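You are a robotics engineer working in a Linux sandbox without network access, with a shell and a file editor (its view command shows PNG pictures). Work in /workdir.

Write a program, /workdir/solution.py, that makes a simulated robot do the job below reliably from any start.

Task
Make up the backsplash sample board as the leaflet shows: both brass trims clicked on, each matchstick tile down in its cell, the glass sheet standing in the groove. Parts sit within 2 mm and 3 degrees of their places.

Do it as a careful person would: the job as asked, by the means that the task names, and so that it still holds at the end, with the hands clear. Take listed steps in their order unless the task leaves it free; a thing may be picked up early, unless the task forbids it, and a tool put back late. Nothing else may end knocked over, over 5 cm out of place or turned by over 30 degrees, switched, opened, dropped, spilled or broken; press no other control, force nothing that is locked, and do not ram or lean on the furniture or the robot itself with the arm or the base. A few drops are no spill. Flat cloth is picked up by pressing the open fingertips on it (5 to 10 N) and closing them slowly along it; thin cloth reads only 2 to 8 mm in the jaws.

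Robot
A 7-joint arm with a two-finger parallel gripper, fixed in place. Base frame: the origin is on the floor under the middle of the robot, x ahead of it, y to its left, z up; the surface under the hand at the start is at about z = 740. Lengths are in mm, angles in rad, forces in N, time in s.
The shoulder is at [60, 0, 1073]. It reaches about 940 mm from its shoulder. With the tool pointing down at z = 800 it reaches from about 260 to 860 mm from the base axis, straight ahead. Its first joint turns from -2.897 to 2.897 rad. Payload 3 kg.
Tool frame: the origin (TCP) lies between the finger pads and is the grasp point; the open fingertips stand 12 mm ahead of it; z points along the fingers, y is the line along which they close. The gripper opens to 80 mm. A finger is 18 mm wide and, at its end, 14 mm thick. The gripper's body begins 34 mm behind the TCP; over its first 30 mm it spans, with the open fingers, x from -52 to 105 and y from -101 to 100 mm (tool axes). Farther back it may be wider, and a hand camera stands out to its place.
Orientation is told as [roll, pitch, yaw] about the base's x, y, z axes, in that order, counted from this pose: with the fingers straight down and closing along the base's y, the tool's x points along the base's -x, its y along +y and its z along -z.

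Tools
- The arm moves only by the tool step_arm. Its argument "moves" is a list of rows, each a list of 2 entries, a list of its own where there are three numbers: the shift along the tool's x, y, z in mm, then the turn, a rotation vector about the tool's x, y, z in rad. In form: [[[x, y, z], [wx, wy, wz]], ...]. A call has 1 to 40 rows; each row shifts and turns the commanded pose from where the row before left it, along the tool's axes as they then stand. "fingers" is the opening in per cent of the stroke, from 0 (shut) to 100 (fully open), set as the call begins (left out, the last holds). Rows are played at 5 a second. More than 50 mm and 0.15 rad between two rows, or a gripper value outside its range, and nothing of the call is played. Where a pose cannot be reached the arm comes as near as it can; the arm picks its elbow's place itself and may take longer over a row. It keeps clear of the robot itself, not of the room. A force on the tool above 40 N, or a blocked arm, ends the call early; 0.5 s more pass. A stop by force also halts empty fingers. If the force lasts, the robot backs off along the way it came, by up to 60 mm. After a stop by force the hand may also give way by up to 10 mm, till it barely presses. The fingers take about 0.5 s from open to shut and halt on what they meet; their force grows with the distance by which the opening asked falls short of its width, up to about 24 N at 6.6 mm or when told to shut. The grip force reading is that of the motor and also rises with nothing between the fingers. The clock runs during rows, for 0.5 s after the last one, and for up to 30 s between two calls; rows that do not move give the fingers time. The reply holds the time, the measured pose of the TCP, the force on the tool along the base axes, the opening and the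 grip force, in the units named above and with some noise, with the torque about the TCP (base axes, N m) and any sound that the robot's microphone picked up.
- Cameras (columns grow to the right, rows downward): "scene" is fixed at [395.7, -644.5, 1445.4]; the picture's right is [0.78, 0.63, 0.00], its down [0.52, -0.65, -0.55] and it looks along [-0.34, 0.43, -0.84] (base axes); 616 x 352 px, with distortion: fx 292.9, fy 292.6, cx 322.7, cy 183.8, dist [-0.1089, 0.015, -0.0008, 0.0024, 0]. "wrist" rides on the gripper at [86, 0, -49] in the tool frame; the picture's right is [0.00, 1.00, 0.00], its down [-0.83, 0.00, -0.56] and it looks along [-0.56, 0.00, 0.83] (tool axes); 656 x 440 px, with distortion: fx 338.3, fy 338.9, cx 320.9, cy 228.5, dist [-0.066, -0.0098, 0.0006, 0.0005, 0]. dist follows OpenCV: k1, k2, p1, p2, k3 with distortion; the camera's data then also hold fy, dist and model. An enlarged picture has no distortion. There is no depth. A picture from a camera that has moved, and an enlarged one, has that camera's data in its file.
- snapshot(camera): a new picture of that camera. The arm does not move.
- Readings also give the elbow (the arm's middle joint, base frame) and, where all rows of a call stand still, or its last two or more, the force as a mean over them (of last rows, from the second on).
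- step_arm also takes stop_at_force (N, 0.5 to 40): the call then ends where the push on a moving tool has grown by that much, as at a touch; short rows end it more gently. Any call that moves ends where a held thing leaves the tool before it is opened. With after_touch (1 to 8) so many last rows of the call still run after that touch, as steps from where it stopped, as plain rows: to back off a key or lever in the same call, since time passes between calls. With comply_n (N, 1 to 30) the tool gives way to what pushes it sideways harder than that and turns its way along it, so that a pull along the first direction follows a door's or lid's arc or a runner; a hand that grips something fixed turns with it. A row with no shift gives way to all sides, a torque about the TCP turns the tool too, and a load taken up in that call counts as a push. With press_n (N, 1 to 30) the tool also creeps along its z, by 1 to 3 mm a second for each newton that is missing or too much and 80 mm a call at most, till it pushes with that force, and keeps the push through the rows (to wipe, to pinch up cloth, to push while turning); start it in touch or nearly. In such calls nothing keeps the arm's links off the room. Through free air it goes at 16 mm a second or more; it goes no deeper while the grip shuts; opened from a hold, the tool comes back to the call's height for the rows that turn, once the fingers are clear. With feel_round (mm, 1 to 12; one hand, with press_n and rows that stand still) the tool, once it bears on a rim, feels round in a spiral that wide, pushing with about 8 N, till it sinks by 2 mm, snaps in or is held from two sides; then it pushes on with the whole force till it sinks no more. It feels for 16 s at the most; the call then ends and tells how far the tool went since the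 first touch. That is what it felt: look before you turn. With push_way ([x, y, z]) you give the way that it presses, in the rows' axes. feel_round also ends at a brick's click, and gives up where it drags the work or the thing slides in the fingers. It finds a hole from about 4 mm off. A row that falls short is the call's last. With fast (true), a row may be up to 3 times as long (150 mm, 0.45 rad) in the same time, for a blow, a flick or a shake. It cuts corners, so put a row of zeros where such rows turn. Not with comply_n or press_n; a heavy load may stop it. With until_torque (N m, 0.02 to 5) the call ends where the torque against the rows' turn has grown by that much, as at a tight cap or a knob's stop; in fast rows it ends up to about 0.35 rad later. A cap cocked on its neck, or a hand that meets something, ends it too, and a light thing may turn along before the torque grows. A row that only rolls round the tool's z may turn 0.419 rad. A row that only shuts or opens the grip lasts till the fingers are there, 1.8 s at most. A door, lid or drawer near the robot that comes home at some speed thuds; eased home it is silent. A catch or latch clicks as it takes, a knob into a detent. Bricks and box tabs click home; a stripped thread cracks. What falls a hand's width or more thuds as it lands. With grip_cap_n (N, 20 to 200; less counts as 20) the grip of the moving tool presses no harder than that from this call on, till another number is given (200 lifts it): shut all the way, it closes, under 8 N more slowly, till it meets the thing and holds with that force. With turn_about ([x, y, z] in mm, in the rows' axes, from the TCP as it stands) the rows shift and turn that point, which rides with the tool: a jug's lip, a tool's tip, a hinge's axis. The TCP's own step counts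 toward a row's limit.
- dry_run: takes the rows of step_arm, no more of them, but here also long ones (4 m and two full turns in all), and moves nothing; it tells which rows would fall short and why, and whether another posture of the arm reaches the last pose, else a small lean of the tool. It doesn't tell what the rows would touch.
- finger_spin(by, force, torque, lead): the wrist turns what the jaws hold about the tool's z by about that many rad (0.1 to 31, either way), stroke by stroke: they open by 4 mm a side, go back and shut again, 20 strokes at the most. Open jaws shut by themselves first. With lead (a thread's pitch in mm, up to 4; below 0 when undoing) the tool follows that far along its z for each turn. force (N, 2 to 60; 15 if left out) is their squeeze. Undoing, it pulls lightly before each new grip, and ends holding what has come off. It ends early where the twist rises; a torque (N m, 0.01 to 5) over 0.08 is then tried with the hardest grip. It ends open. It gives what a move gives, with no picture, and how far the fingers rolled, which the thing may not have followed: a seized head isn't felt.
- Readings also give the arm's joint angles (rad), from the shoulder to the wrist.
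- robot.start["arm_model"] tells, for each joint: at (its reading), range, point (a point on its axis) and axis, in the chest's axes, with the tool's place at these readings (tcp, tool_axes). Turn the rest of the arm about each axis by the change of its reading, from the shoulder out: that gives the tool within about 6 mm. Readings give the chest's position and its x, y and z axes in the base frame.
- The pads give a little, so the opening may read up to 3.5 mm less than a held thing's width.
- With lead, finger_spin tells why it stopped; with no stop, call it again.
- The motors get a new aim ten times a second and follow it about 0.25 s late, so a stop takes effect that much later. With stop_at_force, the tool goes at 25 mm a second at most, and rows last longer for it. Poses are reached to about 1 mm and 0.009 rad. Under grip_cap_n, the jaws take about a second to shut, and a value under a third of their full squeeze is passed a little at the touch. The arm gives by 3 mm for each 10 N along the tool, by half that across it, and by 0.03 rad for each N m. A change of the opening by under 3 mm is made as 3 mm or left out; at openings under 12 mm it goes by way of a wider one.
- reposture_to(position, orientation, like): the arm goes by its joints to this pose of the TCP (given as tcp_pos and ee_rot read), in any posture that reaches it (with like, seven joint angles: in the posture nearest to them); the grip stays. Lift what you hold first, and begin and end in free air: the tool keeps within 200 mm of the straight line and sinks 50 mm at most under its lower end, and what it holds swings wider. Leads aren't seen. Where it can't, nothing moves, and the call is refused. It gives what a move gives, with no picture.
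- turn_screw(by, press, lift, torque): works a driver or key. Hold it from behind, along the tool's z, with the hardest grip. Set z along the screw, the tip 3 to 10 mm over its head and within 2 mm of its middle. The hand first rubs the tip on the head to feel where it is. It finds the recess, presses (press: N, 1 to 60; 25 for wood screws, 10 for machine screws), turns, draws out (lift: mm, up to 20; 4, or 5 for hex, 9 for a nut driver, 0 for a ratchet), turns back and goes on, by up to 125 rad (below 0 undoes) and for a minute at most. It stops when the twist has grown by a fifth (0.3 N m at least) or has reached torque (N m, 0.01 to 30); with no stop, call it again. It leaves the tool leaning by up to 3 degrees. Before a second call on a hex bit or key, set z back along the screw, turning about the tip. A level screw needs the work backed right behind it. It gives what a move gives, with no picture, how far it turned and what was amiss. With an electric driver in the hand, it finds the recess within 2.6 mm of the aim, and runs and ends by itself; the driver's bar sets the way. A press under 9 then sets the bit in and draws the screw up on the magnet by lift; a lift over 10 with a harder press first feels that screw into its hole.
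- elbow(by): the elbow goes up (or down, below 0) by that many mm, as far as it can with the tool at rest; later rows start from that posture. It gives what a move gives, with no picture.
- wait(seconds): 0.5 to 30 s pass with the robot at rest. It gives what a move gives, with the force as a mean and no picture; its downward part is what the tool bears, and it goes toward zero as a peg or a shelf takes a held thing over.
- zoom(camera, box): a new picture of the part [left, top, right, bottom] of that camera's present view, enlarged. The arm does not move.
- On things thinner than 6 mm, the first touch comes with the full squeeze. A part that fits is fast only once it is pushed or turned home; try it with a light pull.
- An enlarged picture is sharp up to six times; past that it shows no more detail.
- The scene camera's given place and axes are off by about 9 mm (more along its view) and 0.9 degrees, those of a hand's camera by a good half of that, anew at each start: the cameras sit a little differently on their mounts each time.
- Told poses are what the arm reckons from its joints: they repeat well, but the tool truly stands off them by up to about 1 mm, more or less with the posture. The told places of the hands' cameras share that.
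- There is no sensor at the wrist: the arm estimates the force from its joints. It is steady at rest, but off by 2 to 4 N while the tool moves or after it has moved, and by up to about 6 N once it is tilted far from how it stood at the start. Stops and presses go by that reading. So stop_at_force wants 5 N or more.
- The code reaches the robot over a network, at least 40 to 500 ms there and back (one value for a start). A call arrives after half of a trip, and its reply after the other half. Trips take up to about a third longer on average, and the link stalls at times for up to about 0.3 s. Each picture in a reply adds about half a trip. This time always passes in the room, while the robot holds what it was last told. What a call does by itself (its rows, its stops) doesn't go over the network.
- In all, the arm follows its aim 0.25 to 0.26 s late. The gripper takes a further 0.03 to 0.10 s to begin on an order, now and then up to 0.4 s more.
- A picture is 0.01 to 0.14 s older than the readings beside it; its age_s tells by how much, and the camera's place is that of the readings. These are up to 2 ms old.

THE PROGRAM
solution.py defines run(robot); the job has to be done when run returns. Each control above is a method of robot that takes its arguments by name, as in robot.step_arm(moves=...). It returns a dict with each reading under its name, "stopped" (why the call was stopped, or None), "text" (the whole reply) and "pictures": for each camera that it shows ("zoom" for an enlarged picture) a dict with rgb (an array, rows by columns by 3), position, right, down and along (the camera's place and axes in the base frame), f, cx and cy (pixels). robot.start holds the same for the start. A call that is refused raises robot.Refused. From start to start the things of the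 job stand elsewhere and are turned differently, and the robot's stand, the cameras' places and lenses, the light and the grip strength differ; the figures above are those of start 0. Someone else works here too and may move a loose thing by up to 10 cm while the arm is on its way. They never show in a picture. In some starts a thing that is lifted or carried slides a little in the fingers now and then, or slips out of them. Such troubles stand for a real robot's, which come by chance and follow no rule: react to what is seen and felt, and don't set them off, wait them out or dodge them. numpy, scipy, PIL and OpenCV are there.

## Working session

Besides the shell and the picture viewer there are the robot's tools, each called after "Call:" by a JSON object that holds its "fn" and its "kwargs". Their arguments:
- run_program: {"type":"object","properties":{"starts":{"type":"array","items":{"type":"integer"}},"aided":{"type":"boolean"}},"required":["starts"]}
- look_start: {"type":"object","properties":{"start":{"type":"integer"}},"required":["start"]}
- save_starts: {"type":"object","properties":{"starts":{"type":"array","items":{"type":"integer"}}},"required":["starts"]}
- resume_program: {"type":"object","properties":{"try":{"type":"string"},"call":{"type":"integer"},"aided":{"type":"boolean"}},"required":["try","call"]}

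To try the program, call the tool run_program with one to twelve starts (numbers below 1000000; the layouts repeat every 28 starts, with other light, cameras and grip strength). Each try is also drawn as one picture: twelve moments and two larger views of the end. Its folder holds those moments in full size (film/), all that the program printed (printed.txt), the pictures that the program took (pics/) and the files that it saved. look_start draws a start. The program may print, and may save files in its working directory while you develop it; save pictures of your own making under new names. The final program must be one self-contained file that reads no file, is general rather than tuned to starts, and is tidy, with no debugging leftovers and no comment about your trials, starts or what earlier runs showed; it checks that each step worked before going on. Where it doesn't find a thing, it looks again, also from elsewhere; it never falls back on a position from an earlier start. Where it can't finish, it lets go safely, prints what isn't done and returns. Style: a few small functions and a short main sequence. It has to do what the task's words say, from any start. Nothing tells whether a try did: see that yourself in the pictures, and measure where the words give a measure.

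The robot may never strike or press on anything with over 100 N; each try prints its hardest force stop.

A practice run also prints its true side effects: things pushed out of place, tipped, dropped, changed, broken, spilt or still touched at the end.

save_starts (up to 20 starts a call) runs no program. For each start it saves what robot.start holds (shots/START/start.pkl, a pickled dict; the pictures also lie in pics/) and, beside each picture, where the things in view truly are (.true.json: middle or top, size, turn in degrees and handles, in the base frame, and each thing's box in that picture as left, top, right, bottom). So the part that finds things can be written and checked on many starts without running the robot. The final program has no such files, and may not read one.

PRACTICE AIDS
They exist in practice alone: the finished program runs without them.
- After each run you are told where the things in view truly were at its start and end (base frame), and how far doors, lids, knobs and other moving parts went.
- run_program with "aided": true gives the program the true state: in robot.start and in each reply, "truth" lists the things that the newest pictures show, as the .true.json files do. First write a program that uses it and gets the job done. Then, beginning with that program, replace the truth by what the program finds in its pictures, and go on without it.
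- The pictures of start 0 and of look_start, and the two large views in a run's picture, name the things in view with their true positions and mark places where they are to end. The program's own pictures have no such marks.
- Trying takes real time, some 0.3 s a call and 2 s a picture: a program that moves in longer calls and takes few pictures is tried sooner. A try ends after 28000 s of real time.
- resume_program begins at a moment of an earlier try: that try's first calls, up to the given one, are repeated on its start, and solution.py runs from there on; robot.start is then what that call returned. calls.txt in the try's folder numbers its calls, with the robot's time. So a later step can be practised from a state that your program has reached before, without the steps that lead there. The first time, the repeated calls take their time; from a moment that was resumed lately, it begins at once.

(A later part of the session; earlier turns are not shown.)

Call:
{"fn": "run_program", "kwargs": {"starts": [0,1,2,3,4,5,7,11,13,17]}}

```text
start 0: the program ran to its end; ended at 66 s after 30 calls; force stops 2, the hardest at 40 N; side effects: none; picture: runs/009_start0/film.png
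truly, at the start (base frame, mm): medium matchstick tile middle [451.0, 246.0, 745.0], turned 81.0 degrees; short matchstick tile middle [690.0, -265.0, 745.0], turned 112.0 degrees; medium matchstick tile middle [722.0, 166.0, 745.0], turned 106.0 degrees; long matchstick tile middle [541.0, -422.0, 745.0], turned -23.0 degrees; long matchstick tile middle [361.0, 382.0, 745.0], turned 173.0 degrees; short matchstick tile middle [620.0, 216.0, 745.0], turned -143.0 degrees; medium matchstick tile middle [661.0, -379.0, 745.0], turned -1.0 degrees; medium matchstick tile middle [362.0, -273.0, 745.0], turned -108.0 degrees; medium matchstick tile middle [539.0, 200.0, 745.0], turned -171.0 degrees; medium matchstick tile middle [547.0, 418.0, 745.0], turned 162.0 degrees; short matchstick tile middle [427.0, 163.0, 745.0], turned 16.0 degrees; long matchstick tile middle [761.0, -44.0, 745.0], turned -49.0 degrees; long matchstick tile middle [565.0, -303.0, 745.0], turned -22.0 degrees; short matchstick tile middle [753.0, -127.0, 745.0], turned -21.0 degrees; long matchstick tile middle [749.0, -424.0, 745.0], turned 15.0 degrees; short matchstick tile middle [453.0, -278.0, 745.0], turned 51.0 degrees
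truly, at the end (base frame, mm): medium matchstick tile middle [451.0, 246.0, 745.0], turned 81.0 degrees; short matchstick tile middle [690.0, -265.0, 745.0], turned 112.0 degrees; medium matchstick tile middle [722.0, 166.0, 745.0], turned 106.0 degrees; long matchstick tile middle [541.0, -422.0, 745.0], turned -23.0 degrees; long matchstick tile middle [361.0, 382.0, 745.0], turned 173.0 degrees; short matchstick tile middle [620.0, 216.0, 745.0], turned -143.0 degrees; medium matchstick tile middle [661.0, -379.0, 745.0], turned -1.0 degrees; medium matchstick tile middle [362.0, -273.0, 745.0], turned -108.0 degrees; medium matchstick tile middle [539.0, 200.0, 745.0], turned -171.0 degrees; short matchstick tile middle [427.0, 163.0, 745.0], turned 16.0 degrees; long matchstick tile middle [761.0, -44.0, 745.0], turned -49.0 degrees; long matchstick tile middle [565.0, -303.0, 745.0], turned -22.0 degrees; short matchstick tile middle [753.0, -127.0, 745.0], turned -21.0 degrees; long matchstick tile middle [749.0, -424.0, 745.0], turned 15.0 degrees; short matchstick tile middle [453.0, -278.0, 745.0], turned 51.0 degrees; glass sheet middle [621.0, -191.0, 793.0], turned 1.0 degrees
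cal 0.953125 [578.2   -5.51 756.02]
cal 0.759375 [578.94  -5.07 757.26]
cal 0.534375 [588.47 -21.11 755.14]
cal 0.909375 [588.36   4.61 756.51]
[ 0.57  0.46  0.06  0.    0.   -0.  ] [0.588, 0.305, 0.574, 1.635, -0.604, 1.426, -1.134]
[ 0.12 -0.39 -0.5   0.    0.    0.  ] [0.374, 0.284, 0.414, 1.639, -0.555, 1.403, -1.166]
[ 0.29 -0.45  0.58 -0.   -0.   -0.  ] [0.166, 0.267, 0.248, 1.644, -0.508, 1.381, -1.19]
[ 0.39 -0.55 -0.03  0.   -0.    0.  ] [-0.038, 0.262, 0.08, 1.646, -0.464, 1.367, -1.218]
[ 0.35 -1.08  0.06 -0.    0.    0.  ] [-0.239, 0.264, -0.087, 1.648, -0.429, 1.353, -1.241]
[ 0.91 -1.39  0.89  0.   -0.    0.  ] [-0.442, 0.272, -0.253, 1.646, -0.384, 1.342, -1.271]
[493.5, -5.2, 764.2] [-0.3, 0.2, 1.0] None
[501.3, -5.9, 764.3] [-6.2, -0.9, 4.0] None
[506.0, -5.4, 764.3] [-1.0, 0.4, 2.2] stopped in row 7: the force on the tool passed its limit at 40 N (the readings are from after the stop); the commanded pose is now the measured one

start 1: the program ran to its end; ended at 39 s after 25 calls; force stops 0; side effects: none; picture: runs/009_start1/film.png
truly, at the start (base frame, mm): medium matchstick tile middle [885.0, -254.0, 745.0], turned 137.0 degrees; short matchstick tile middle [304.0, -314.0, 745.0], turned 17.0 degrees; medium matchstick tile middle [394.0, -262.0, 745.0], turned -146.0 degrees; long matchstick tile middle [363.0, -681.0, 745.0], turned -33.0 degrees; long matchstick tile middle [349.0, -175.0, 745.0], turned -99.0 degrees; short matchstick tile middle [550.0, -541.0, 745.0], turned 159.0 degrees; medium matchstick tile middle [76.0, -486.0, 745.0], turned 23.0 degrees; medium matchstick tile middle [214.0, -441.0, 745.0], turned -129.0 degrees; medium matchstick tile middle [791.0, -92.0, 745.0], turned -168.0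 degrees; medium matchstick tile middle [668.0, -294.0, 745.0], turned -22.0 degrees; short matchstick tile middle [498.0, -113.0, 745.0], turned -65.0 degrees; long matchstick tile middle [668.0, 7.0, 745.0], turned -99.0 degrees; long matchstick tile middle [355.0, -759.0, 745.0], turned -32.0 degrees; short matchstick tile middle [59.0, -630.0, 745.0], turned 169.0 degrees; long matchstick tile middle [192.0, -698.0, 745.0], turned 159.0 degrees; glass sheet middle [346.0, -540.0, 793.0], turned -44.0 degrees
truly, at the end (base frame, mm): medium matchstick tile middle [885.0, -254.0, 745.0], turned 137.0 degrees; short matchstick tile middle [304.0, -314.0, 745.0], turned 17.0 degrees; medium matchstick tile middle [394.0, -262.0, 745.0], turned -146.0 degrees; long matchstick tile middle [363.0, -681.0, 745.0], turned -33.0 degrees; long matchstick tile middle [349.0, -175.0, 745.0], turned -99.0 degrees; short matchstick tile middle [550.0, -541.0, 745.0], turned 159.0 degrees; medium matchstick tile middle [76.0, -486.0, 745.0], turned 23.0 degrees; medium matchstick tile middle [214.0, -441.0, 745.0], turned -129.0 degrees; medium matchstick tile middle [791.0, -92.0, 745.0], turned -168.0 degrees; medium matchstick tile middle [668.0, -294.0, 745.0], turned -22.0 degrees; short matchstick tile middle [498.0, -113.0, 745.0], turned -65.0 degrees; long matchstick tile middle [668.0, 7.0, 745.0], turned -99.0 degrees; long matchstick tile middle [355.0, -759.0, 745.0], turned -32.0 degrees; short matchstick tile middle [59.0, -630.0, 745.0], turned 169.0 degrees; long matchstick tile middle [192.0, -698.0, 745.0], turned 159.0 degrees; short matchstick tile middle [210.0, -561.0, 745.0], turned 76.0 degrees
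cal 0.996875 [ 444.09 -372.75  764.2 ]
cal 1.0 [ 444.01 -374.29  765.51]
cal 1.0 [ 443.52 -377.84  765.33]
cal 0.9125 [ 447.73 -378.9   765.73]
[-0.12 -0.6   0.27 -0.    0.    0.  ] [0.459, 0.262, -0.166, 1.655, -0.41, 1.342, -1.253]
[-0.65 -1.05 -0.2   0.   -0.    0.  ] [0.232, 0.272, -0.309, 1.649, -0.365, 1.337, -1.281]
[-0.55 -0.75 -0.27  0.    0.   -0.  ] [0.009, 0.286, -0.452, 1.653, -0.332, 1.325, -1.3]
[-0.24 -0.79 -0.01  0.    0.    0.  ] [-0.178, 0.316, -0.642, 1.656, -0.267, 1.312, -1.342]
[-0.85 -1.23  0.04  0.    0.    0.  ] [-0.426, 0.346, -0.77, 1.655, -0.215, 1.306, -1.377]
[ 0.03 -1.1   0.35  0.    0.    0.  ] [-0.651, 0.393, -0.925, 1.66, -0.145, 1.293, -1.422]

start 2: the program ran to its end; ended at 40 s after 25 calls; force stops 0; side effects: none; picture: runs/009_start2/film.png
truly, at the start (base frame, mm): medium matchstick tile middle [715.0, 136.0, 745.0], turned 120.0 degrees; short matchstick tile middle [475.0, -276.0, 745.0], turned -71.0 degrees; medium matchstick tile middle [428.0, 361.0, 745.0], turned 2.0 degrees; long matchstick tile middle [588.0, -339.0, 745.0], turned 96.0 degrees; long matchstick tile middle [677.0, 480.0, 745.0], turned 12.0 degrees; short matchstick tile middle [575.0, 428.0, 745.0], turned -22.0 degrees; medium matchstick tile middle [508.0, -406.0, 745.0], turned 130.0 degrees; medium matchstick tile middle [383.0, -208.0, 745.0], turned 94.0 degrees; medium matchstick tile middle [526.0, 367.0, 745.0], turned 172.0 degrees; medium matchstick tile middle [482.0, 483.0, 745.0], turned 167.0 degrees; short matchstick tile middle [392.0, 228.0, 745.0], turned 3.0 degrees; long matchstick tile middle [699.0, 276.0, 745.0], turned -57.0 degrees; long matchstick tile middle [735.0, -272.0, 745.0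], turned 85.0 degrees; short matchstick tile middle [336.0, -53.0, 745.0], turned -125.0 degrees; long matchstick tile middle [678.0, -461.0, 745.0], turned -135.0 degrees; short matchstick tile middle [319.0, -361.0, 745.0], turned 145.0 degrees
truly, at the end (base frame, mm): medium matchstick tile middle [715.0, 136.0, 745.0], turned 120.0 degrees; short matchstick tile middle [475.0, -276.0, 745.0], turned -71.0 degrees; medium matchstick tile middle [428.0, 361.0, 745.0], turned 2.0 degrees; long matchstick tile middle [588.0, -339.0, 745.0], turned 96.0 degrees; long matchstick tile middle [677.0, 480.0, 745.0], turned 12.0 degrees; short matchstick tile middle [575.0, 428.0, 745.0], turned -22.0 degrees; medium matchstick tile middle [508.0, -406.0, 745.0], turned 130.0 degrees; medium matchstick tile middle [383.0, -208.0, 745.0], turned 94.0 degrees; medium matchstick tile middle [526.0, 367.0, 745.0], turned 172.0 degrees; medium matchstick tile middle [482.0, 483.0, 745.0], turned 167.0 degrees; short matchstick tile middle [392.0, 228.0, 745.0], turned 3.0 degrees; long matchstick tile middle [699.0, 276.0, 745.0], turned -57.0 degrees; long matchstick tile middle [735.0, -272.0, 745.0], turned 85.0 degrees; short matchstick tile middle [336.0, -53.0, 745.0], turned -125.0 degrees; long matchstick tile middle [678.0, -461.0, 745.0], turned -135.0 degrees; short matchstick tile middle [319.0, -361.0, 745.0], turned 145.0 degrees
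cal 0.93125 [527.75   2.39 758.46]
cal 0.93125 [530.03   2.28 759.28]
cal 0.93125 [528.53  -2.43 758.59]
cal 0.9 [533.59  -4.07 759.27]
[-0.37  0.17  0.71  0.    0.   -0.  ] [1.108, 0.258, -0.028, 1.649, -0.443, 1.361, -1.229]
[-0.67  0.22  0.79 -0.    0.    0.  ] [0.878, 0.26, -0.166, 1.655, -0.41, 1.346, -1.258]
[-0.79 -0.14  0.17 -0.    0.   -0.  ] [0.703, 0.272, -0.363, 1.656, -0.36, 1.33, -1.283]
[-0.78 -0.43 -0.04 -0.   -0.   -0.  ] [0.461, 0.283, -0.489, 1.663, -0.321, 1.312, -1.309]
[-0.72 -0.9  -0.13  0.   -0.   -0.  ] [0.26, 0.319, -0.667, 1.656, -0.257, 1.309, -1.351]
[-0.51 -1.12 -0.13  0.   -0.    0.  ] [0.042, 0.361, -0.829, 1.656, -0.187, 1.3, -1.396]

start 3: the program ran to its end; ended at 36 s after 25 calls; force stops 0; side effects: none; picture: runs/009_start3/film.png
truly, at the start (base frame, mm): medium matchstick tile middle [458.0, 205.0, 745.0], turned 3.0 degrees; short matchstick tile middle [439.0, -63.0, 745.0], turned -107.0 degrees; medium matchstick tile middle [605.0, 167.0, 745.0], turned -178.0 degrees; long matchstick tile middle [416.0, -186.0, 745.0], turned 100.0 degrees; long matchstick tile middle [379.0, 118.0, 745.0], turned 36.0 degrees; short matchstick tile middle [389.0, 210.0, 745.0], turned -93.0 degrees; medium matchstick tile middle [771.0, -372.0, 745.0], turned -66.0 degrees; medium matchstick tile middle [693.0, -359.0, 745.0], turned 132.0 degrees; medium matchstick tile middle [317.0, 338.0, 745.0], turned 77.0 degrees; medium matchstick tile middle [730.0, 81.0, 745.0], turned 88.0 degrees; short matchstick tile middle [556.0, 119.0, 745.0], turned -11.0 degrees; long matchstick tile middle [744.0, 351.0, 745.0], turned 39.0 degrees; long matchstick tile middle [489.0, -403.0, 745.0], turned 132.0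 degrees; short matchstick tile middle [556.0, -315.0, 745.0], turned 111.0 degrees; long matchstick tile middle [752.0, -528.0, 745.0], turned -157.0 degrees; short matchstick tile middle [636.0, -425.0, 745.0], turned -98.0 degrees
truly, at the end (base frame, mm): medium matchstick tile middle [458.0, 205.0, 745.0], turned 3.0 degrees; short matchstick tile middle [439.0, -63.0, 745.0], turned -107.0 degrees; medium matchstick tile middle [605.0, 167.0, 745.0], turned -178.0 degrees; long matchstick tile middle [416.0, -186.0, 745.0], turned 100.0 degrees; long matchstick tile middle [379.0, 118.0, 745.0], turned 36.0 degrees; short matchstick tile middle [389.0, 210.0, 745.0], turned -93.0 degrees; medium matchstick tile middle [771.0, -372.0, 745.0], turned -66.0 degrees; medium matchstick tile middle [693.0, -359.0, 745.0], turned 132.0 degrees; medium matchstick tile middle [317.0, 338.0, 745.0], turned 77.0 degrees; medium matchstick tile middle [730.0, 81.0, 745.0], turned 88.0 degrees; short matchstick tile middle [556.0, 119.0, 745.0], turned -11.0 degrees; long matchstick tile middle [744.0, 351.0, 745.0], turned 39.0 degrees; long matchstick tile middle [489.0, -403.0, 745.0], turned 132.0 degrees; short matchstick tile middle [556.0, -315.0, 745.0], turned 111.0 degrees; long matchstick tile middle [752.0, -528.0, 745.0], turned -157.0 degrees; short matchstick tile middle [636.0, -425.0, 745.0], turned -98.0 degrees
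cal 0.803125 [581.19 -49.75 756.86]
cal 0.75 [581.99 -50.57 758.45]
cal 0.809375 [582.58 -49.11 757.82]
cal 0.8625 [581.15 -48.66 757.9 ]
[ 0.33  0.88  0.72 -0.    0.    0.  ] [0.454, 0.311, 0.632, 1.639, -0.62, 1.431, -1.127]
[ 0.16  0.02  0.63  0.   -0.    0.  ] [0.243, 0.288, 0.468, 1.637, -0.567, 1.41, -1.159]
[-0.62  0.13  0.48  0.   -0.   -0.  ] [0.037, 0.269, 0.297, 1.644, -0.52, 1.388, -1.187]
[-0.8  -0.34  0.61  0.   -0.    0.  ] [-0.218, 0.264, 0.188, 1.644, -0.492, 1.377, -1.206]
[-0.5  -0.37 -0.13 -0.    0.   -0.  ] [-0.412, 0.258, 0.012, 1.653, -0.454, 1.356, -1.225]
[-0.57 -0.91  0.17 -0.   -0.    0.  ] [-0.609, 0.264, -0.161, 1.649, -0.407, 1.346, -1.258]

start 4: the program ran to its end; ended at 38 s after 25 calls; force stops 0; side effects: none; picture: runs/009_start4/film.png
truly, at the start (base frame, mm): medium matchstick tile middle [571.0, 197.0, 745.0], turned -50.0 degrees; short matchstick tile middle [822.0, -286.0, 745.0], turned -174.0 degrees; medium matchstick tile middle [489.0, 364.0, 745.0], turned 1.0 degrees; long matchstick tile middle [348.0, -353.0, 745.0], turned 38.0 degrees; long matchstick tile middle [482.0, 467.0, 745.0], turned 90.0 degrees; short matchstick tile middle [653.0, 163.0, 745.0], turned 164.0 degrees; medium matchstick tile middle [595.0, -246.0, 745.0], turned -3.0 degrees; medium matchstick tile middle [299.0, -180.0, 745.0], turned 11.0 degrees; medium matchstick tile middle [392.0, 370.0, 745.0], turned 45.0 degrees; medium matchstick tile middle [701.0, 279.0, 745.0], turned -79.0 degrees; short matchstick tile middle [359.0, 230.0, 745.0], turned -23.0 degrees; long matchstick tile middle [656.0, 387.0, 745.0], turned 24.0 degrees; long matchstick tile middle [783.0, -176.0, 745.0], turned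 125.0 degrees; short matchstick tile middle [632.0, -332.0, 745.0], turned 162.0 degrees; long matchstick tile middle [653.0, -460.0, 745.0], turned -80.0 degrees; short matchstick tile middle [267.0, -84.0, 745.0], turned 130.0 degrees
truly, at the end (base frame, mm): medium matchstick tile middle [571.0, 197.0, 745.0], turned -50.0 degrees; short matchstick tile middle [822.0, -286.0, 745.0], turned -174.0 degrees; medium matchstick tile middle [489.0, 364.0, 745.0], turned 1.0 degrees; long matchstick tile middle [348.0, -353.0, 745.0], turned 38.0 degrees; long matchstick tile middle [482.0, 467.0, 745.0], turned 90.0 degrees; short matchstick tile middle [653.0, 163.0, 745.0], turned 164.0 degrees; medium matchstick tile middle [595.0, -246.0, 745.0], turned -3.0 degrees; medium matchstick tile middle [299.0, -180.0, 745.0], turned 11.0 degrees; medium matchstick tile middle [392.0, 370.0, 745.0], turned 45.0 degrees; medium matchstick tile middle [701.0, 279.0, 745.0], turned -79.0 degrees; short matchstick tile middle [359.0, 230.0, 745.0], turned -23.0 degrees; long matchstick tile middle [656.0, 387.0, 745.0], turned 24.0 degrees; long matchstick tile middle [783.0, -176.0, 745.0], turned 125.0 degrees; short matchstick tile middle [632.0, -332.0, 745.0], turned 162.0 degrees; long matchstick tile middle [653.0, -460.0, 745.0], turned -80.0 degrees; short matchstick tile middle [267.0, -84.0, 745.0], turned 130.0 degrees
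cal 0.9875 [530.65  -7.38 755.3 ]
cal 0.71875 [530.87  -6.79 756.72]
cal 0.628125 [535.63  -1.06 760.23]
cal 0.765625 [533.5    6.24 756.64]
[-0.39 -0.53  0.37 -0.   -0.   -0.  ] [0.881, 0.267, 0.232, 1.644, -0.504, 1.381, -1.19]
[-1.02 -0.53  0.06  0.    0.    0.  ] [0.719, 0.262, 0.019, 1.646, -0.456, 1.365, -1.229]
[-0.41 -1.03  0.13  0.    0.    0.  ] [0.497, 0.265, -0.126, 1.646, -0.421, 1.353, -1.251]
[-0.62 -1.08 -0.3   0.    0.    0.  ] [0.272, 0.271, -0.269, 1.649, -0.38, 1.339, -1.272]
[-0.18 -0.87 -0.31  0.    0.    0.  ] [0.103, 0.288, -0.475, 1.655, -0.323, 1.321, -1.309]
[-0.44 -1.37  0.45 -0.    0.   -0.  ] [-0.127, 0.307, -0.613, 1.658, -0.281, 1.309, -1.333]

start 5: the program ran to its end; ended at 37 s after 25 calls; force stops 0; side effects: none; picture: runs/009_start5/film.png
truly, at the start (base frame, mm): medium matchstick tile middle [589.0, 430.0, 745.0], turned 79.0 degrees; short matchstick tile middle [646.0, -445.0, 745.0], turned -12.0 degrees; medium matchstick tile middle [398.0, 314.0, 745.0], turned 180.0 degrees; long matchstick tile middle [390.0, -169.0, 745.0], turned -114.0 degrees; long matchstick tile middle [603.0, 301.0, 745.0], turned 13.0 degrees; short matchstick tile middle [736.0, 57.0, 745.0], turned 153.0 degrees; medium matchstick tile middle [659.0, -349.0, 745.0], turned -101.0 degrees; medium matchstick tile middle [550.0, -342.0, 745.0], turned -95.0 degrees; medium matchstick tile middle [764.0, 222.0, 745.0], turned -81.0 degrees; medium matchstick tile middle [450.0, 380.0, 745.0], turned -158.0 degrees; short matchstick tile middle [548.0, 245.0, 745.0], turned -24.0 degrees; long matchstick tile middle [822.0, 425.0, 745.0], turned 119.0 degrees; long matchstick tile middle [759.0, -383.0, 745.0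], turned 66.0 degrees; short matchstick tile middle [536.0, -435.0, 745.0], turned -128.0 degrees; long matchstick tile middle [788.0, -224.0, 745.0], turned 95.0 degrees; short matchstick tile middle [362.0, -368.0, 745.0], turned -65.0 degrees
truly, at the end (base frame, mm): short matchstick tile middle [646.0, -445.0, 745.0], turned -12.0 degrees; medium matchstick tile middle [398.0, 314.0, 745.0], turned 180.0 degrees; long matchstick tile middle [390.0, -169.0, 745.0], turned -114.0 degrees; medium matchstick tile middle [659.0, -349.0, 745.0], turned -101.0 degrees; medium matchstick tile middle [550.0, -342.0, 745.0], turned -95.0 degrees; long matchstick tile middle [759.0, -383.0, 745.0], turned 66.0 degrees; short matchstick tile middle [536.0, -435.0, 745.0], turned -128.0 degrees; long matchstick tile middle [788.0, -224.0, 745.0], turned 95.0 degrees; short matchstick tile middle [362.0, -368.0, 745.0], turned -65.0 degrees; glass sheet middle [623.0, -233.0, 793.0], turned 0.0 degrees; edge trim middle [423.0, 172.0, 746.0], turned 48.0 degrees; drip pan middle [537.0, -565.0, 745.0], turned 0.0 degrees; centre column middle [530.0, -650.0, 766.0], turned 0.0 degrees; drip pan middle [627.0, -555.0, 745.0], turned 0.0 degrees; drip pan middle [620.0, -645.0, 745.0], turned 0.0 degrees
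cal 0.940625 [585.41 -55.92 764.42]
cal 0.93125 [586.04 -54.54 763.82]
cal 0.95625 [585.66 -47.39 764.05]
cal 0.925 [577.77 -46.93 763.78]
[-0.36 -0.12  0.49  0.    0.   -0.  ] [0.881, 0.262, 0.136, 1.646, -0.483, 1.374, -1.206]
[-0.73  0.02  0.2   0.    0.    0.  ] [0.66, 0.26, -0.01, 1.649, -0.445, 1.36, -1.236]
[-0.55 -0.62  0.18  0.   -0.    0.01] [0.438, 0.264, -0.155, 1.649, -0.408, 1.347, -1.262]
[-0.88 -0.51 -0.32 -0.   -0.    0.  ] [0.274, 0.274, -0.367, 1.656, -0.354, 1.328, -1.29]
[ 0.07 -1.06  0.7   0.   -0.    0.  ] [0.042, 0.293, -0.504, 1.653, -0.309, 1.321, -1.318]
[ 0.   -0.98  0.45  0.   -0.   -0.  ] [-0.188, 0.314, -0.642, 1.656, -0.264, 1.311, -1.342]

start 7: the program ran to its end; ended at 40 s after 25 calls; force stops 0; side effects: none; picture: runs/009_start7/film.png
truly, at the start (base frame, mm): medium matchstick tile middle [753.0, 431.0, 745.0], turned -139.0 degrees; short matchstick tile middle [384.0, -201.0, 745.0], turned -107.0 degrees; medium matchstick tile middle [673.0, 201.0, 745.0], turned -76.0 degrees; long matchstick tile middle [317.0, -191.0, 745.0], turned -107.0 degrees; long matchstick tile middle [564.0, 189.0, 745.0], turned 158.0 degrees; short matchstick tile middle [447.0, 167.0, 745.0], turned 158.0 degrees; medium matchstick tile middle [387.0, -287.0, 745.0], turned -169.0 degrees; medium matchstick tile middle [334.0, -356.0, 745.0], turned 60.0 degrees; medium matchstick tile middle [351.0, 344.0, 745.0], turned -95.0 degrees; medium matchstick tile middle [556.0, 446.0, 745.0], turned -159.0 degrees; short matchstick tile middle [482.0, 257.0, 745.0], turned 34.0 degrees; long matchstick tile middle [765.0, 364.0, 745.0], turned 168.0 degrees; long matchstick tile middle [723.0, -413.0, 745.0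], turned 2.0 degrees; short matchstick tile middle [737.0, -194.0, 745.0], turned -120.0 degrees; long matchstick tile middle [596.0, -303.0, 745.0], turned 34.0 degrees; short matchstick tile middle [633.0, -387.0, 745.0], turned -62.0 degrees
truly, at the end (base frame, mm): medium matchstick tile middle [753.0, 431.0, 745.0], turned -139.0 degrees; short matchstick tile middle [384.0, -201.0, 745.0], turned -107.0 degrees; medium matchstick tile middle [673.0, 201.0, 745.0], turned -76.0 degrees; long matchstick tile middle [317.0, -191.0, 745.0], turned -107.0 degrees; long matchstick tile middle [564.0, 189.0, 745.0], turned 158.0 degrees; short matchstick tile middle [447.0, 167.0, 745.0], turned 158.0 degrees; medium matchstick tile middle [387.0, -287.0, 745.0], turned -169.0 degrees; medium matchstick tile middle [334.0, -356.0, 745.0], turned 60.0 degrees; medium matchstick tile middle [351.0, 344.0, 745.0], turned -95.0 degrees; medium matchstick tile middle [556.0, 446.0, 745.0], turned -159.0 degrees; short matchstick tile middle [482.0, 257.0, 745.0], turned 34.0 degrees; long matchstick tile middle [765.0, 364.0, 745.0], turned 168.0 degrees; long matchstick tile middle [723.0, -413.0, 745.0], turned 2.0 degrees; short matchstick tile middle [737.0, -194.0, 745.0], turned -120.0 degrees; long matchstick tile middle [596.0, -303.0, 745.0], turned 34.0 degrees; short matchstick tile middle [633.0, -387.0, 745.0], turned -62.0 degrees
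cal 0.9625 [536.58  -1.26 763.51]
cal 0.940625 [537.38  -0.49 763.18]
cal 0.896875 [534.76   5.51 763.01]
cal 0.990625 [527.64   3.18 762.77]
[-0.26 -0.7   0.76 -0.    0.    0.  ] [0.675, 0.293, 0.492, 1.634, -0.578, 1.415, -1.154]
[-0.26 -0.46  0.32  0.    0.    0.  ] [0.461, 0.276, 0.333, 1.639, -0.532, 1.396, -1.182]
[-0.21 -0.77  0.01  0.    0.   -0.  ] [0.251, 0.265, 0.173, 1.642, -0.492, 1.375, -1.204]
[-0.45 -0.61 -0.22  0.   -0.    0.  ] [0.044, 0.262, 0.01, 1.646, -0.449, 1.363, -1.23]
[ 0.18 -1.3  -0.36  0.   -0.    0.  ] [-0.162, 0.267, -0.152, 1.644, -0.407, 1.351, -1.255]
[ 0.39 -1.37 -0.15  0.    0.    0.  ] [-0.368, 0.276, -0.314, 1.648, -0.37, 1.339, -1.278]

start 11: the program ran to its end; ended at 47 s after 25 calls; force stops 0; side effects: none; picture: runs/009_start11/film.png
truly, at the start (base frame, mm): medium matchstick tile middle [175.0, 739.0, 745.0], turned 72.0 degrees; short matchstick tile middle [826.0, 347.0, 745.0], turned -135.0 degrees; medium matchstick tile middle [367.0, 647.0, 745.0], turned 47.0 degrees; long matchstick tile middle [450.0, 228.0, 745.0], turned 68.0 degrees; long matchstick tile middle [151.0, 535.0, 745.0], turned 19.0 degrees; short matchstick tile middle [505.0, 713.0, 745.0], turned -142.0 degrees; medium matchstick tile middle [598.0, 27.0, 745.0], turned 55.0 degrees; medium matchstick tile middle [875.0, 266.0, 745.0], turned 69.0 degrees; medium matchstick tile middle [217.0, 667.0, 745.0], turned 139.0 degrees; medium matchstick tile middle [583.0, 599.0, 745.0], turned -82.0 degrees; short matchstick tile middle [308.0, 550.0, 745.0], turned 74.0 degrees; long matchstick tile middle [461.0, 760.0, 745.0], turned 48.0 degrees; long matchstick tile middle [703.0, 279.0, 745.0], turned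 50.0 degrees; short matchstick tile middle [578.0, 157.0, 745.0], turned 127.0 degrees; long matchstick tile middle [749.0, 217.0, 745.0], turned 71.0 degrees; short matchstick tile middle [825.0, 145.0, 745.0], turned 87.0 degrees
truly, at the end (base frame, mm): medium matchstick tile middle [175.0, 739.0, 745.0], turned 72.0 degrees; short matchstick tile middle [826.0, 347.0, 745.0], turned -135.0 degrees; medium matchstick tile middle [367.0, 647.0, 745.0], turned 47.0 degrees; long matchstick tile middle [450.0, 228.0, 745.0], turned 68.0 degrees; long matchstick tile middle [151.0, 535.0, 745.0], turned 19.0 degrees; short matchstick tile middle [505.0, 713.0, 745.0], turned -142.0 degrees; medium matchstick tile middle [598.0, 27.0, 745.0], turned 55.0 degrees; medium matchstick tile middle [875.0, 266.0, 745.0], turned 69.0 degrees; medium matchstick tile middle [217.0, 667.0, 745.0], turned 139.0 degrees; medium matchstick tile middle [583.0, 599.0, 745.0], turned -82.0 degrees; short matchstick tile middle [308.0, 550.0, 745.0], turned 74.0 degrees; long matchstick tile middle [461.0, 760.0, 745.0], turned 48.0 degrees; long matchstick tile middle [703.0, 279.0, 745.0], turned 50.0 degrees; short matchstick tile middle [578.0, 157.0, 745.0], turned 127.0 degrees; long matchstick tile middle [749.0, 217.0, 745.0], turned 71.0 degrees; short matchstick tile middle [825.0, 145.0, 745.0], turned 87.0 degrees
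cal 0.93125 [517.81 445.83 757.35]
cal 0.9094488188976378 [517.86 446.75 756.44]
cal 0.68125 [519.04 445.41 760.6 ]
cal 0.8625 [518.28 449.84 757.94]
[-50.8    7.59 -15.88   0.04   0.02  -0.11] [1.131, 0.298, 0.754, 1.665, -0.649, 1.452, -1.072]
[-57.5   13.9  -14.34   0.03   0.01  -0.12] [0.888, 0.236, 0.602, 1.698, -0.583, 1.412, -1.112]
[-64.33  18.56 -15.64   0.03   0.    -0.12] [0.665, 0.194, 0.44, 1.726, -0.534, 1.377, -1.15]
[-71.67  20.74 -19.18   0.03   0.    -0.12] [0.454, 0.175, 0.271, 1.74, -0.499, 1.356, -1.185]
[-78.07  20.56 -23.5    0.03  -0.01  -0.11] [0.246, 0.166, 0.099, 1.747, -0.463, 1.335, -1.22]
[-83.06  15.82 -30.13   0.04  -0.02  -0.12] [0.038, 0.182, -0.072, 1.737, -0.426, 1.319, -1.25]

start 13: the program ran to its end; ended at 36 s after 25 calls; force stops 0; side effects: none; picture: runs/009_start13/film.png
truly, at the start (base frame, mm): medium matchstick tile middle [626.0, 222.0, 745.0], turned -16.0 degrees; short matchstick tile middle [443.0, -314.0, 745.0], turned -46.0 degrees; medium matchstick tile middle [569.0, 296.0, 745.0], turned 72.0 degrees; long matchstick tile middle [369.0, 2.0, 745.0], turned 94.0 degrees; long matchstick tile middle [728.0, 396.0, 745.0], turned -61.0 degrees; short matchstick tile middle [641.0, 365.0, 745.0], turned 31.0 degrees; medium matchstick tile middle [632.0, -377.0, 745.0], turned 80.0 degrees; medium matchstick tile middle [813.0, -268.0, 745.0], turned -43.0 degrees; medium matchstick tile middle [323.0, 515.0, 745.0], turned -140.0 degrees; medium matchstick tile middle [522.0, 467.0, 745.0], turned 51.0 degrees; short matchstick tile middle [360.0, 241.0, 745.0], turned 4.0 degrees; long matchstick tile middle [701.0, 121.0, 745.0], turned -127.0 degrees; long matchstick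 tile middle [688.0, -41.0, 745.0], turned -106.0 degrees; short matchstick tile middle [697.0, -222.0, 745.0], turned 167.0 degrees; long matchstick tile middle [573.0, -275.0, 745.0], turned 150.0 degrees; short matchstick tile middle [403.0, -144.0, 745.0], turned 88.0 degrees
truly, at the end (base frame, mm): medium matchstick tile middle [626.0, 222.0, 745.0], turned -16.0 degrees; short matchstick tile middle [443.0, -314.0, 745.0], turned -46.0 degrees; medium matchstick tile middle [569.0, 296.0, 745.0], turned 72.0 degrees; long matchstick tile middle [369.0, 2.0, 745.0], turned 94.0 degrees; long matchstick tile middle [728.0, 396.0, 745.0], turned -61.0 degrees; short matchstick tile middle [641.0, 365.0, 745.0], turned 31.0 degrees; medium matchstick tile middle [632.0, -377.0, 745.0], turned 80.0 degrees; medium matchstick tile middle [813.0, -268.0, 745.0], turned -43.0 degrees; medium matchstick tile middle [323.0, 515.0, 745.0], turned -140.0 degrees; medium matchstick tile middle [522.0, 467.0, 745.0], turned 51.0 degrees; short matchstick tile middle [360.0, 241.0, 745.0], turned 4.0 degrees; long matchstick tile middle [701.0, 121.0, 745.0], turned -127.0 degrees; long matchstick tile middle [688.0, -41.0, 745.0], turned -106.0 degrees; short matchstick tile middle [697.0, -222.0, 745.0], turned 167.0 degrees; long matchstick tile middle [573.0, -275.0, 745.0], turned 150.0 degrees; short matchstick tile middle [403.0, -144.0, 745.0], turned 88.0 degrees
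cal 0.50625 [540.4   55.55 756.11]
cal 0.340625 [538.84  50.86 758.52]
cal 0.4125 [527.34  53.11 760.69]
cal 0.371875 [526.84  50.28 757.99]
[-0.13  0.44  1.27 -0.    0.   -0.  ] [0.656, 0.314, 0.646, 1.637, -0.623, 1.433, -1.124]
[-1.21 -0.12  0.75  0.   -0.   -0.01] [0.44, 0.29, 0.485, 1.637, -0.571, 1.412, -1.152]
[-0.71  0.31  0.43  0.   -0.    0.  ] [0.23, 0.271, 0.321, 1.642, -0.525, 1.391, -1.187]
[-1.2  -0.23 -0.47  0.   -0.   -0.  ] [0.026, 0.264, 0.154, 1.646, -0.485, 1.375, -1.21]
[-0.94 -0.55 -0.23  0.01 -0.   -0.  ] [-0.175, 0.264, -0.016, 1.644, -0.442, 1.363, -1.234]
[-1.03 -0.68 -0.5  -0.   -0.   -0.  ] [-0.377, 0.264, -0.183, 1.653, -0.403, 1.342, -1.257]

start 17: the program ran to its end; ended at 44 s after 25 calls; force stops 0; side effects: none; picture: runs/009_start17/film.png
truly, at the start (base frame, mm): medium matchstick tile middle [454.0, 659.0, 745.0], turned -89.0 degrees; short matchstick tile middle [519.0, 197.0, 745.0], turned -51.0 degrees; medium matchstick tile middle [409.0, 734.0, 745.0], turned 18.0 degrees; long matchstick tile middle [668.0, 187.0, 745.0], turned -91.0 degrees; long matchstick tile middle [41.0, 524.0, 745.0], turned -28.0 degrees; short matchstick tile middle [176.0, 424.0, 745.0], turned -162.0 degrees; medium matchstick tile middle [676.0, 476.0, 745.0], turned 52.0 degrees; medium matchstick tile middle [752.0, 450.0, 745.0], turned -76.0 degrees; medium matchstick tile middle [250.0, 747.0, 745.0], turned 141.0 degrees; medium matchstick tile middle [151.0, 697.0, 745.0], turned 27.0 degrees; short matchstick tile middle [299.0, 537.0, 745.0], turned 13.0 degrees; long matchstick tile middle [51.0, 639.0, 745.0], turned -129.0 degrees; long matchstick tile middle [749.0, 162.0, 745.0], turned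 44.0 degrees; short matchstick tile middle [776.0, 288.0, 745.0], turned 70.0 degrees; long matchstick tile middle [860.0, 198.0, 745.0], turned 38.0 degrees; short matchstick tile middle [351.0, 294.0, 745.0], turned 118.0 degrees
truly, at the end (base frame, mm): medium matchstick tile middle [454.0, 659.0, 745.0], turned -89.0 degrees; short matchstick tile middle [519.0, 197.0, 745.0], turned -51.0 degrees; medium matchstick tile middle [409.0, 734.0, 745.0], turned 18.0 degrees; long matchstick tile middle [668.0, 187.0, 745.0], turned -91.0 degrees; long matchstick tile middle [41.0, 524.0, 745.0], turned -28.0 degrees; short matchstick tile middle [176.0, 424.0, 745.0], turned -162.0 degrees; medium matchstick tile middle [676.0, 476.0, 745.0], turned 52.0 degrees; medium matchstick tile middle [752.0, 450.0, 745.0], turned -76.0 degrees; medium matchstick tile middle [250.0, 747.0, 745.0], turned 141.0 degrees; medium matchstick tile middle [151.0, 697.0, 745.0], turned 27.0 degrees; short matchstick tile middle [299.0, 537.0, 745.0], turned 13.0 degrees; long matchstick tile middle [51.0, 639.0, 745.0], turned -129.0 degrees; long matchstick tile middle [749.0, 162.0, 745.0], turned 44.0 degrees; short matchstick tile middle [776.0, 288.0, 745.0], turned 70.0 degrees; long matchstick tile middle [860.0, 198.0, 745.0], turned 38.0 degrees; short matchstick tile middle [351.0, 294.0, 745.0], turned 118.0 degrees
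cal 0.996875 [484.44 413.82 768.8 ]
cal 0.9875 [483.77 413.56 768.51]
cal 0.3625 [484.65 415.76 761.51]
cal 0.99375 [479.86 407.64 768.52]
[-0.33 -0.41  0.95  0.    0.    0.  ] [1.161, 0.37, 0.845, 1.621, -0.7, 1.478, -1.086]
[-0.46 -0.33  0.89  0.   -0.    0.  ] [0.923, 0.33, 0.7, 1.628, -0.641, 1.447, -1.117]
[-0.72 -0.89  0.65  0.   -0.    0.  ] [0.7, 0.304, 0.546, 1.628, -0.592, 1.424, -1.15]
[-0.06 -0.38 -0.58  0.   -0.   -0.  ] [0.485, 0.283, 0.387, 1.637, -0.548, 1.403, -1.169]
[-0.08 -0.86  0.07 -0.    0.    0.  ] [0.276, 0.267, 0.227, 1.644, -0.508, 1.379, -1.194]
[ 0.3  -1.15  0.59  0.   -0.    0.  ] [0.068, 0.267, 0.063, 1.637, -0.461, 1.372, -1.223]
```

```bash
cd /workdir; ls runs; cat runs/009_start0/printed.txt
```

```text
002_start1
004_start0
005_start0
006_start0
007_start0
008_start0
009_start0
009_start1
009_start11
009_start13
009_start17
009_start2
009_start3
009_start4
009_start5
009_start7
cal 0.953125 [578.2   -5.51 756.02]
cal 0.759375 [578.94  -5.07 757.26]
cal 0.534375 [588.47 -21.11 755.14]
cal 0.909375 [588.36   4.61 756.51]
[ 0.57  0.46  0.06  0.    0.   -0.  ] [0.588, 0.305, 0.574, 1.635, -0.604, 1.426, -1.134]
[ 0.12 -0.39 -0.5   0.    0.    0.  ] [0.374, 0.284, 0.414, 1.639, -0.555, 1.403, -1.166]
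[ 0.29 -0.45  0.58 -0.   -0.   -0.  ] [0.166, 0.267, 0.248, 1.644, -0.508, 1.381, -1.19]
[ 0.39 -0.55 -0.03  0.   -0.    0.  ] [-0.038, 0.262, 0.08, 1.646, -0.464, 1.367, -1.218]
[ 0.35 -1.08  0.06 -0.    0.    0.  ] [-0.239, 0.264, -0.087, 1.648, -0.429, 1.353, -1.241]
[ 0.91 -1.39  0.89  0.   -0.    0.  ] [-0.442, 0.272, -0.253, 1.646, -0.384, 1.342, -1.271]
[493.5, -5.2, 764.2] [-0.3, 0.2, 1.0] None
[501.3, -5.9, 764.3] [-6.2, -0.9, 4.0] None
[506.0, -5.4, 764.3] [-1.0, 0.4, 2.2] stopped in row 7: the force on the tool passed its limit at 40 N (the readings are from after the stop); the commanded pose is now the measured one
```

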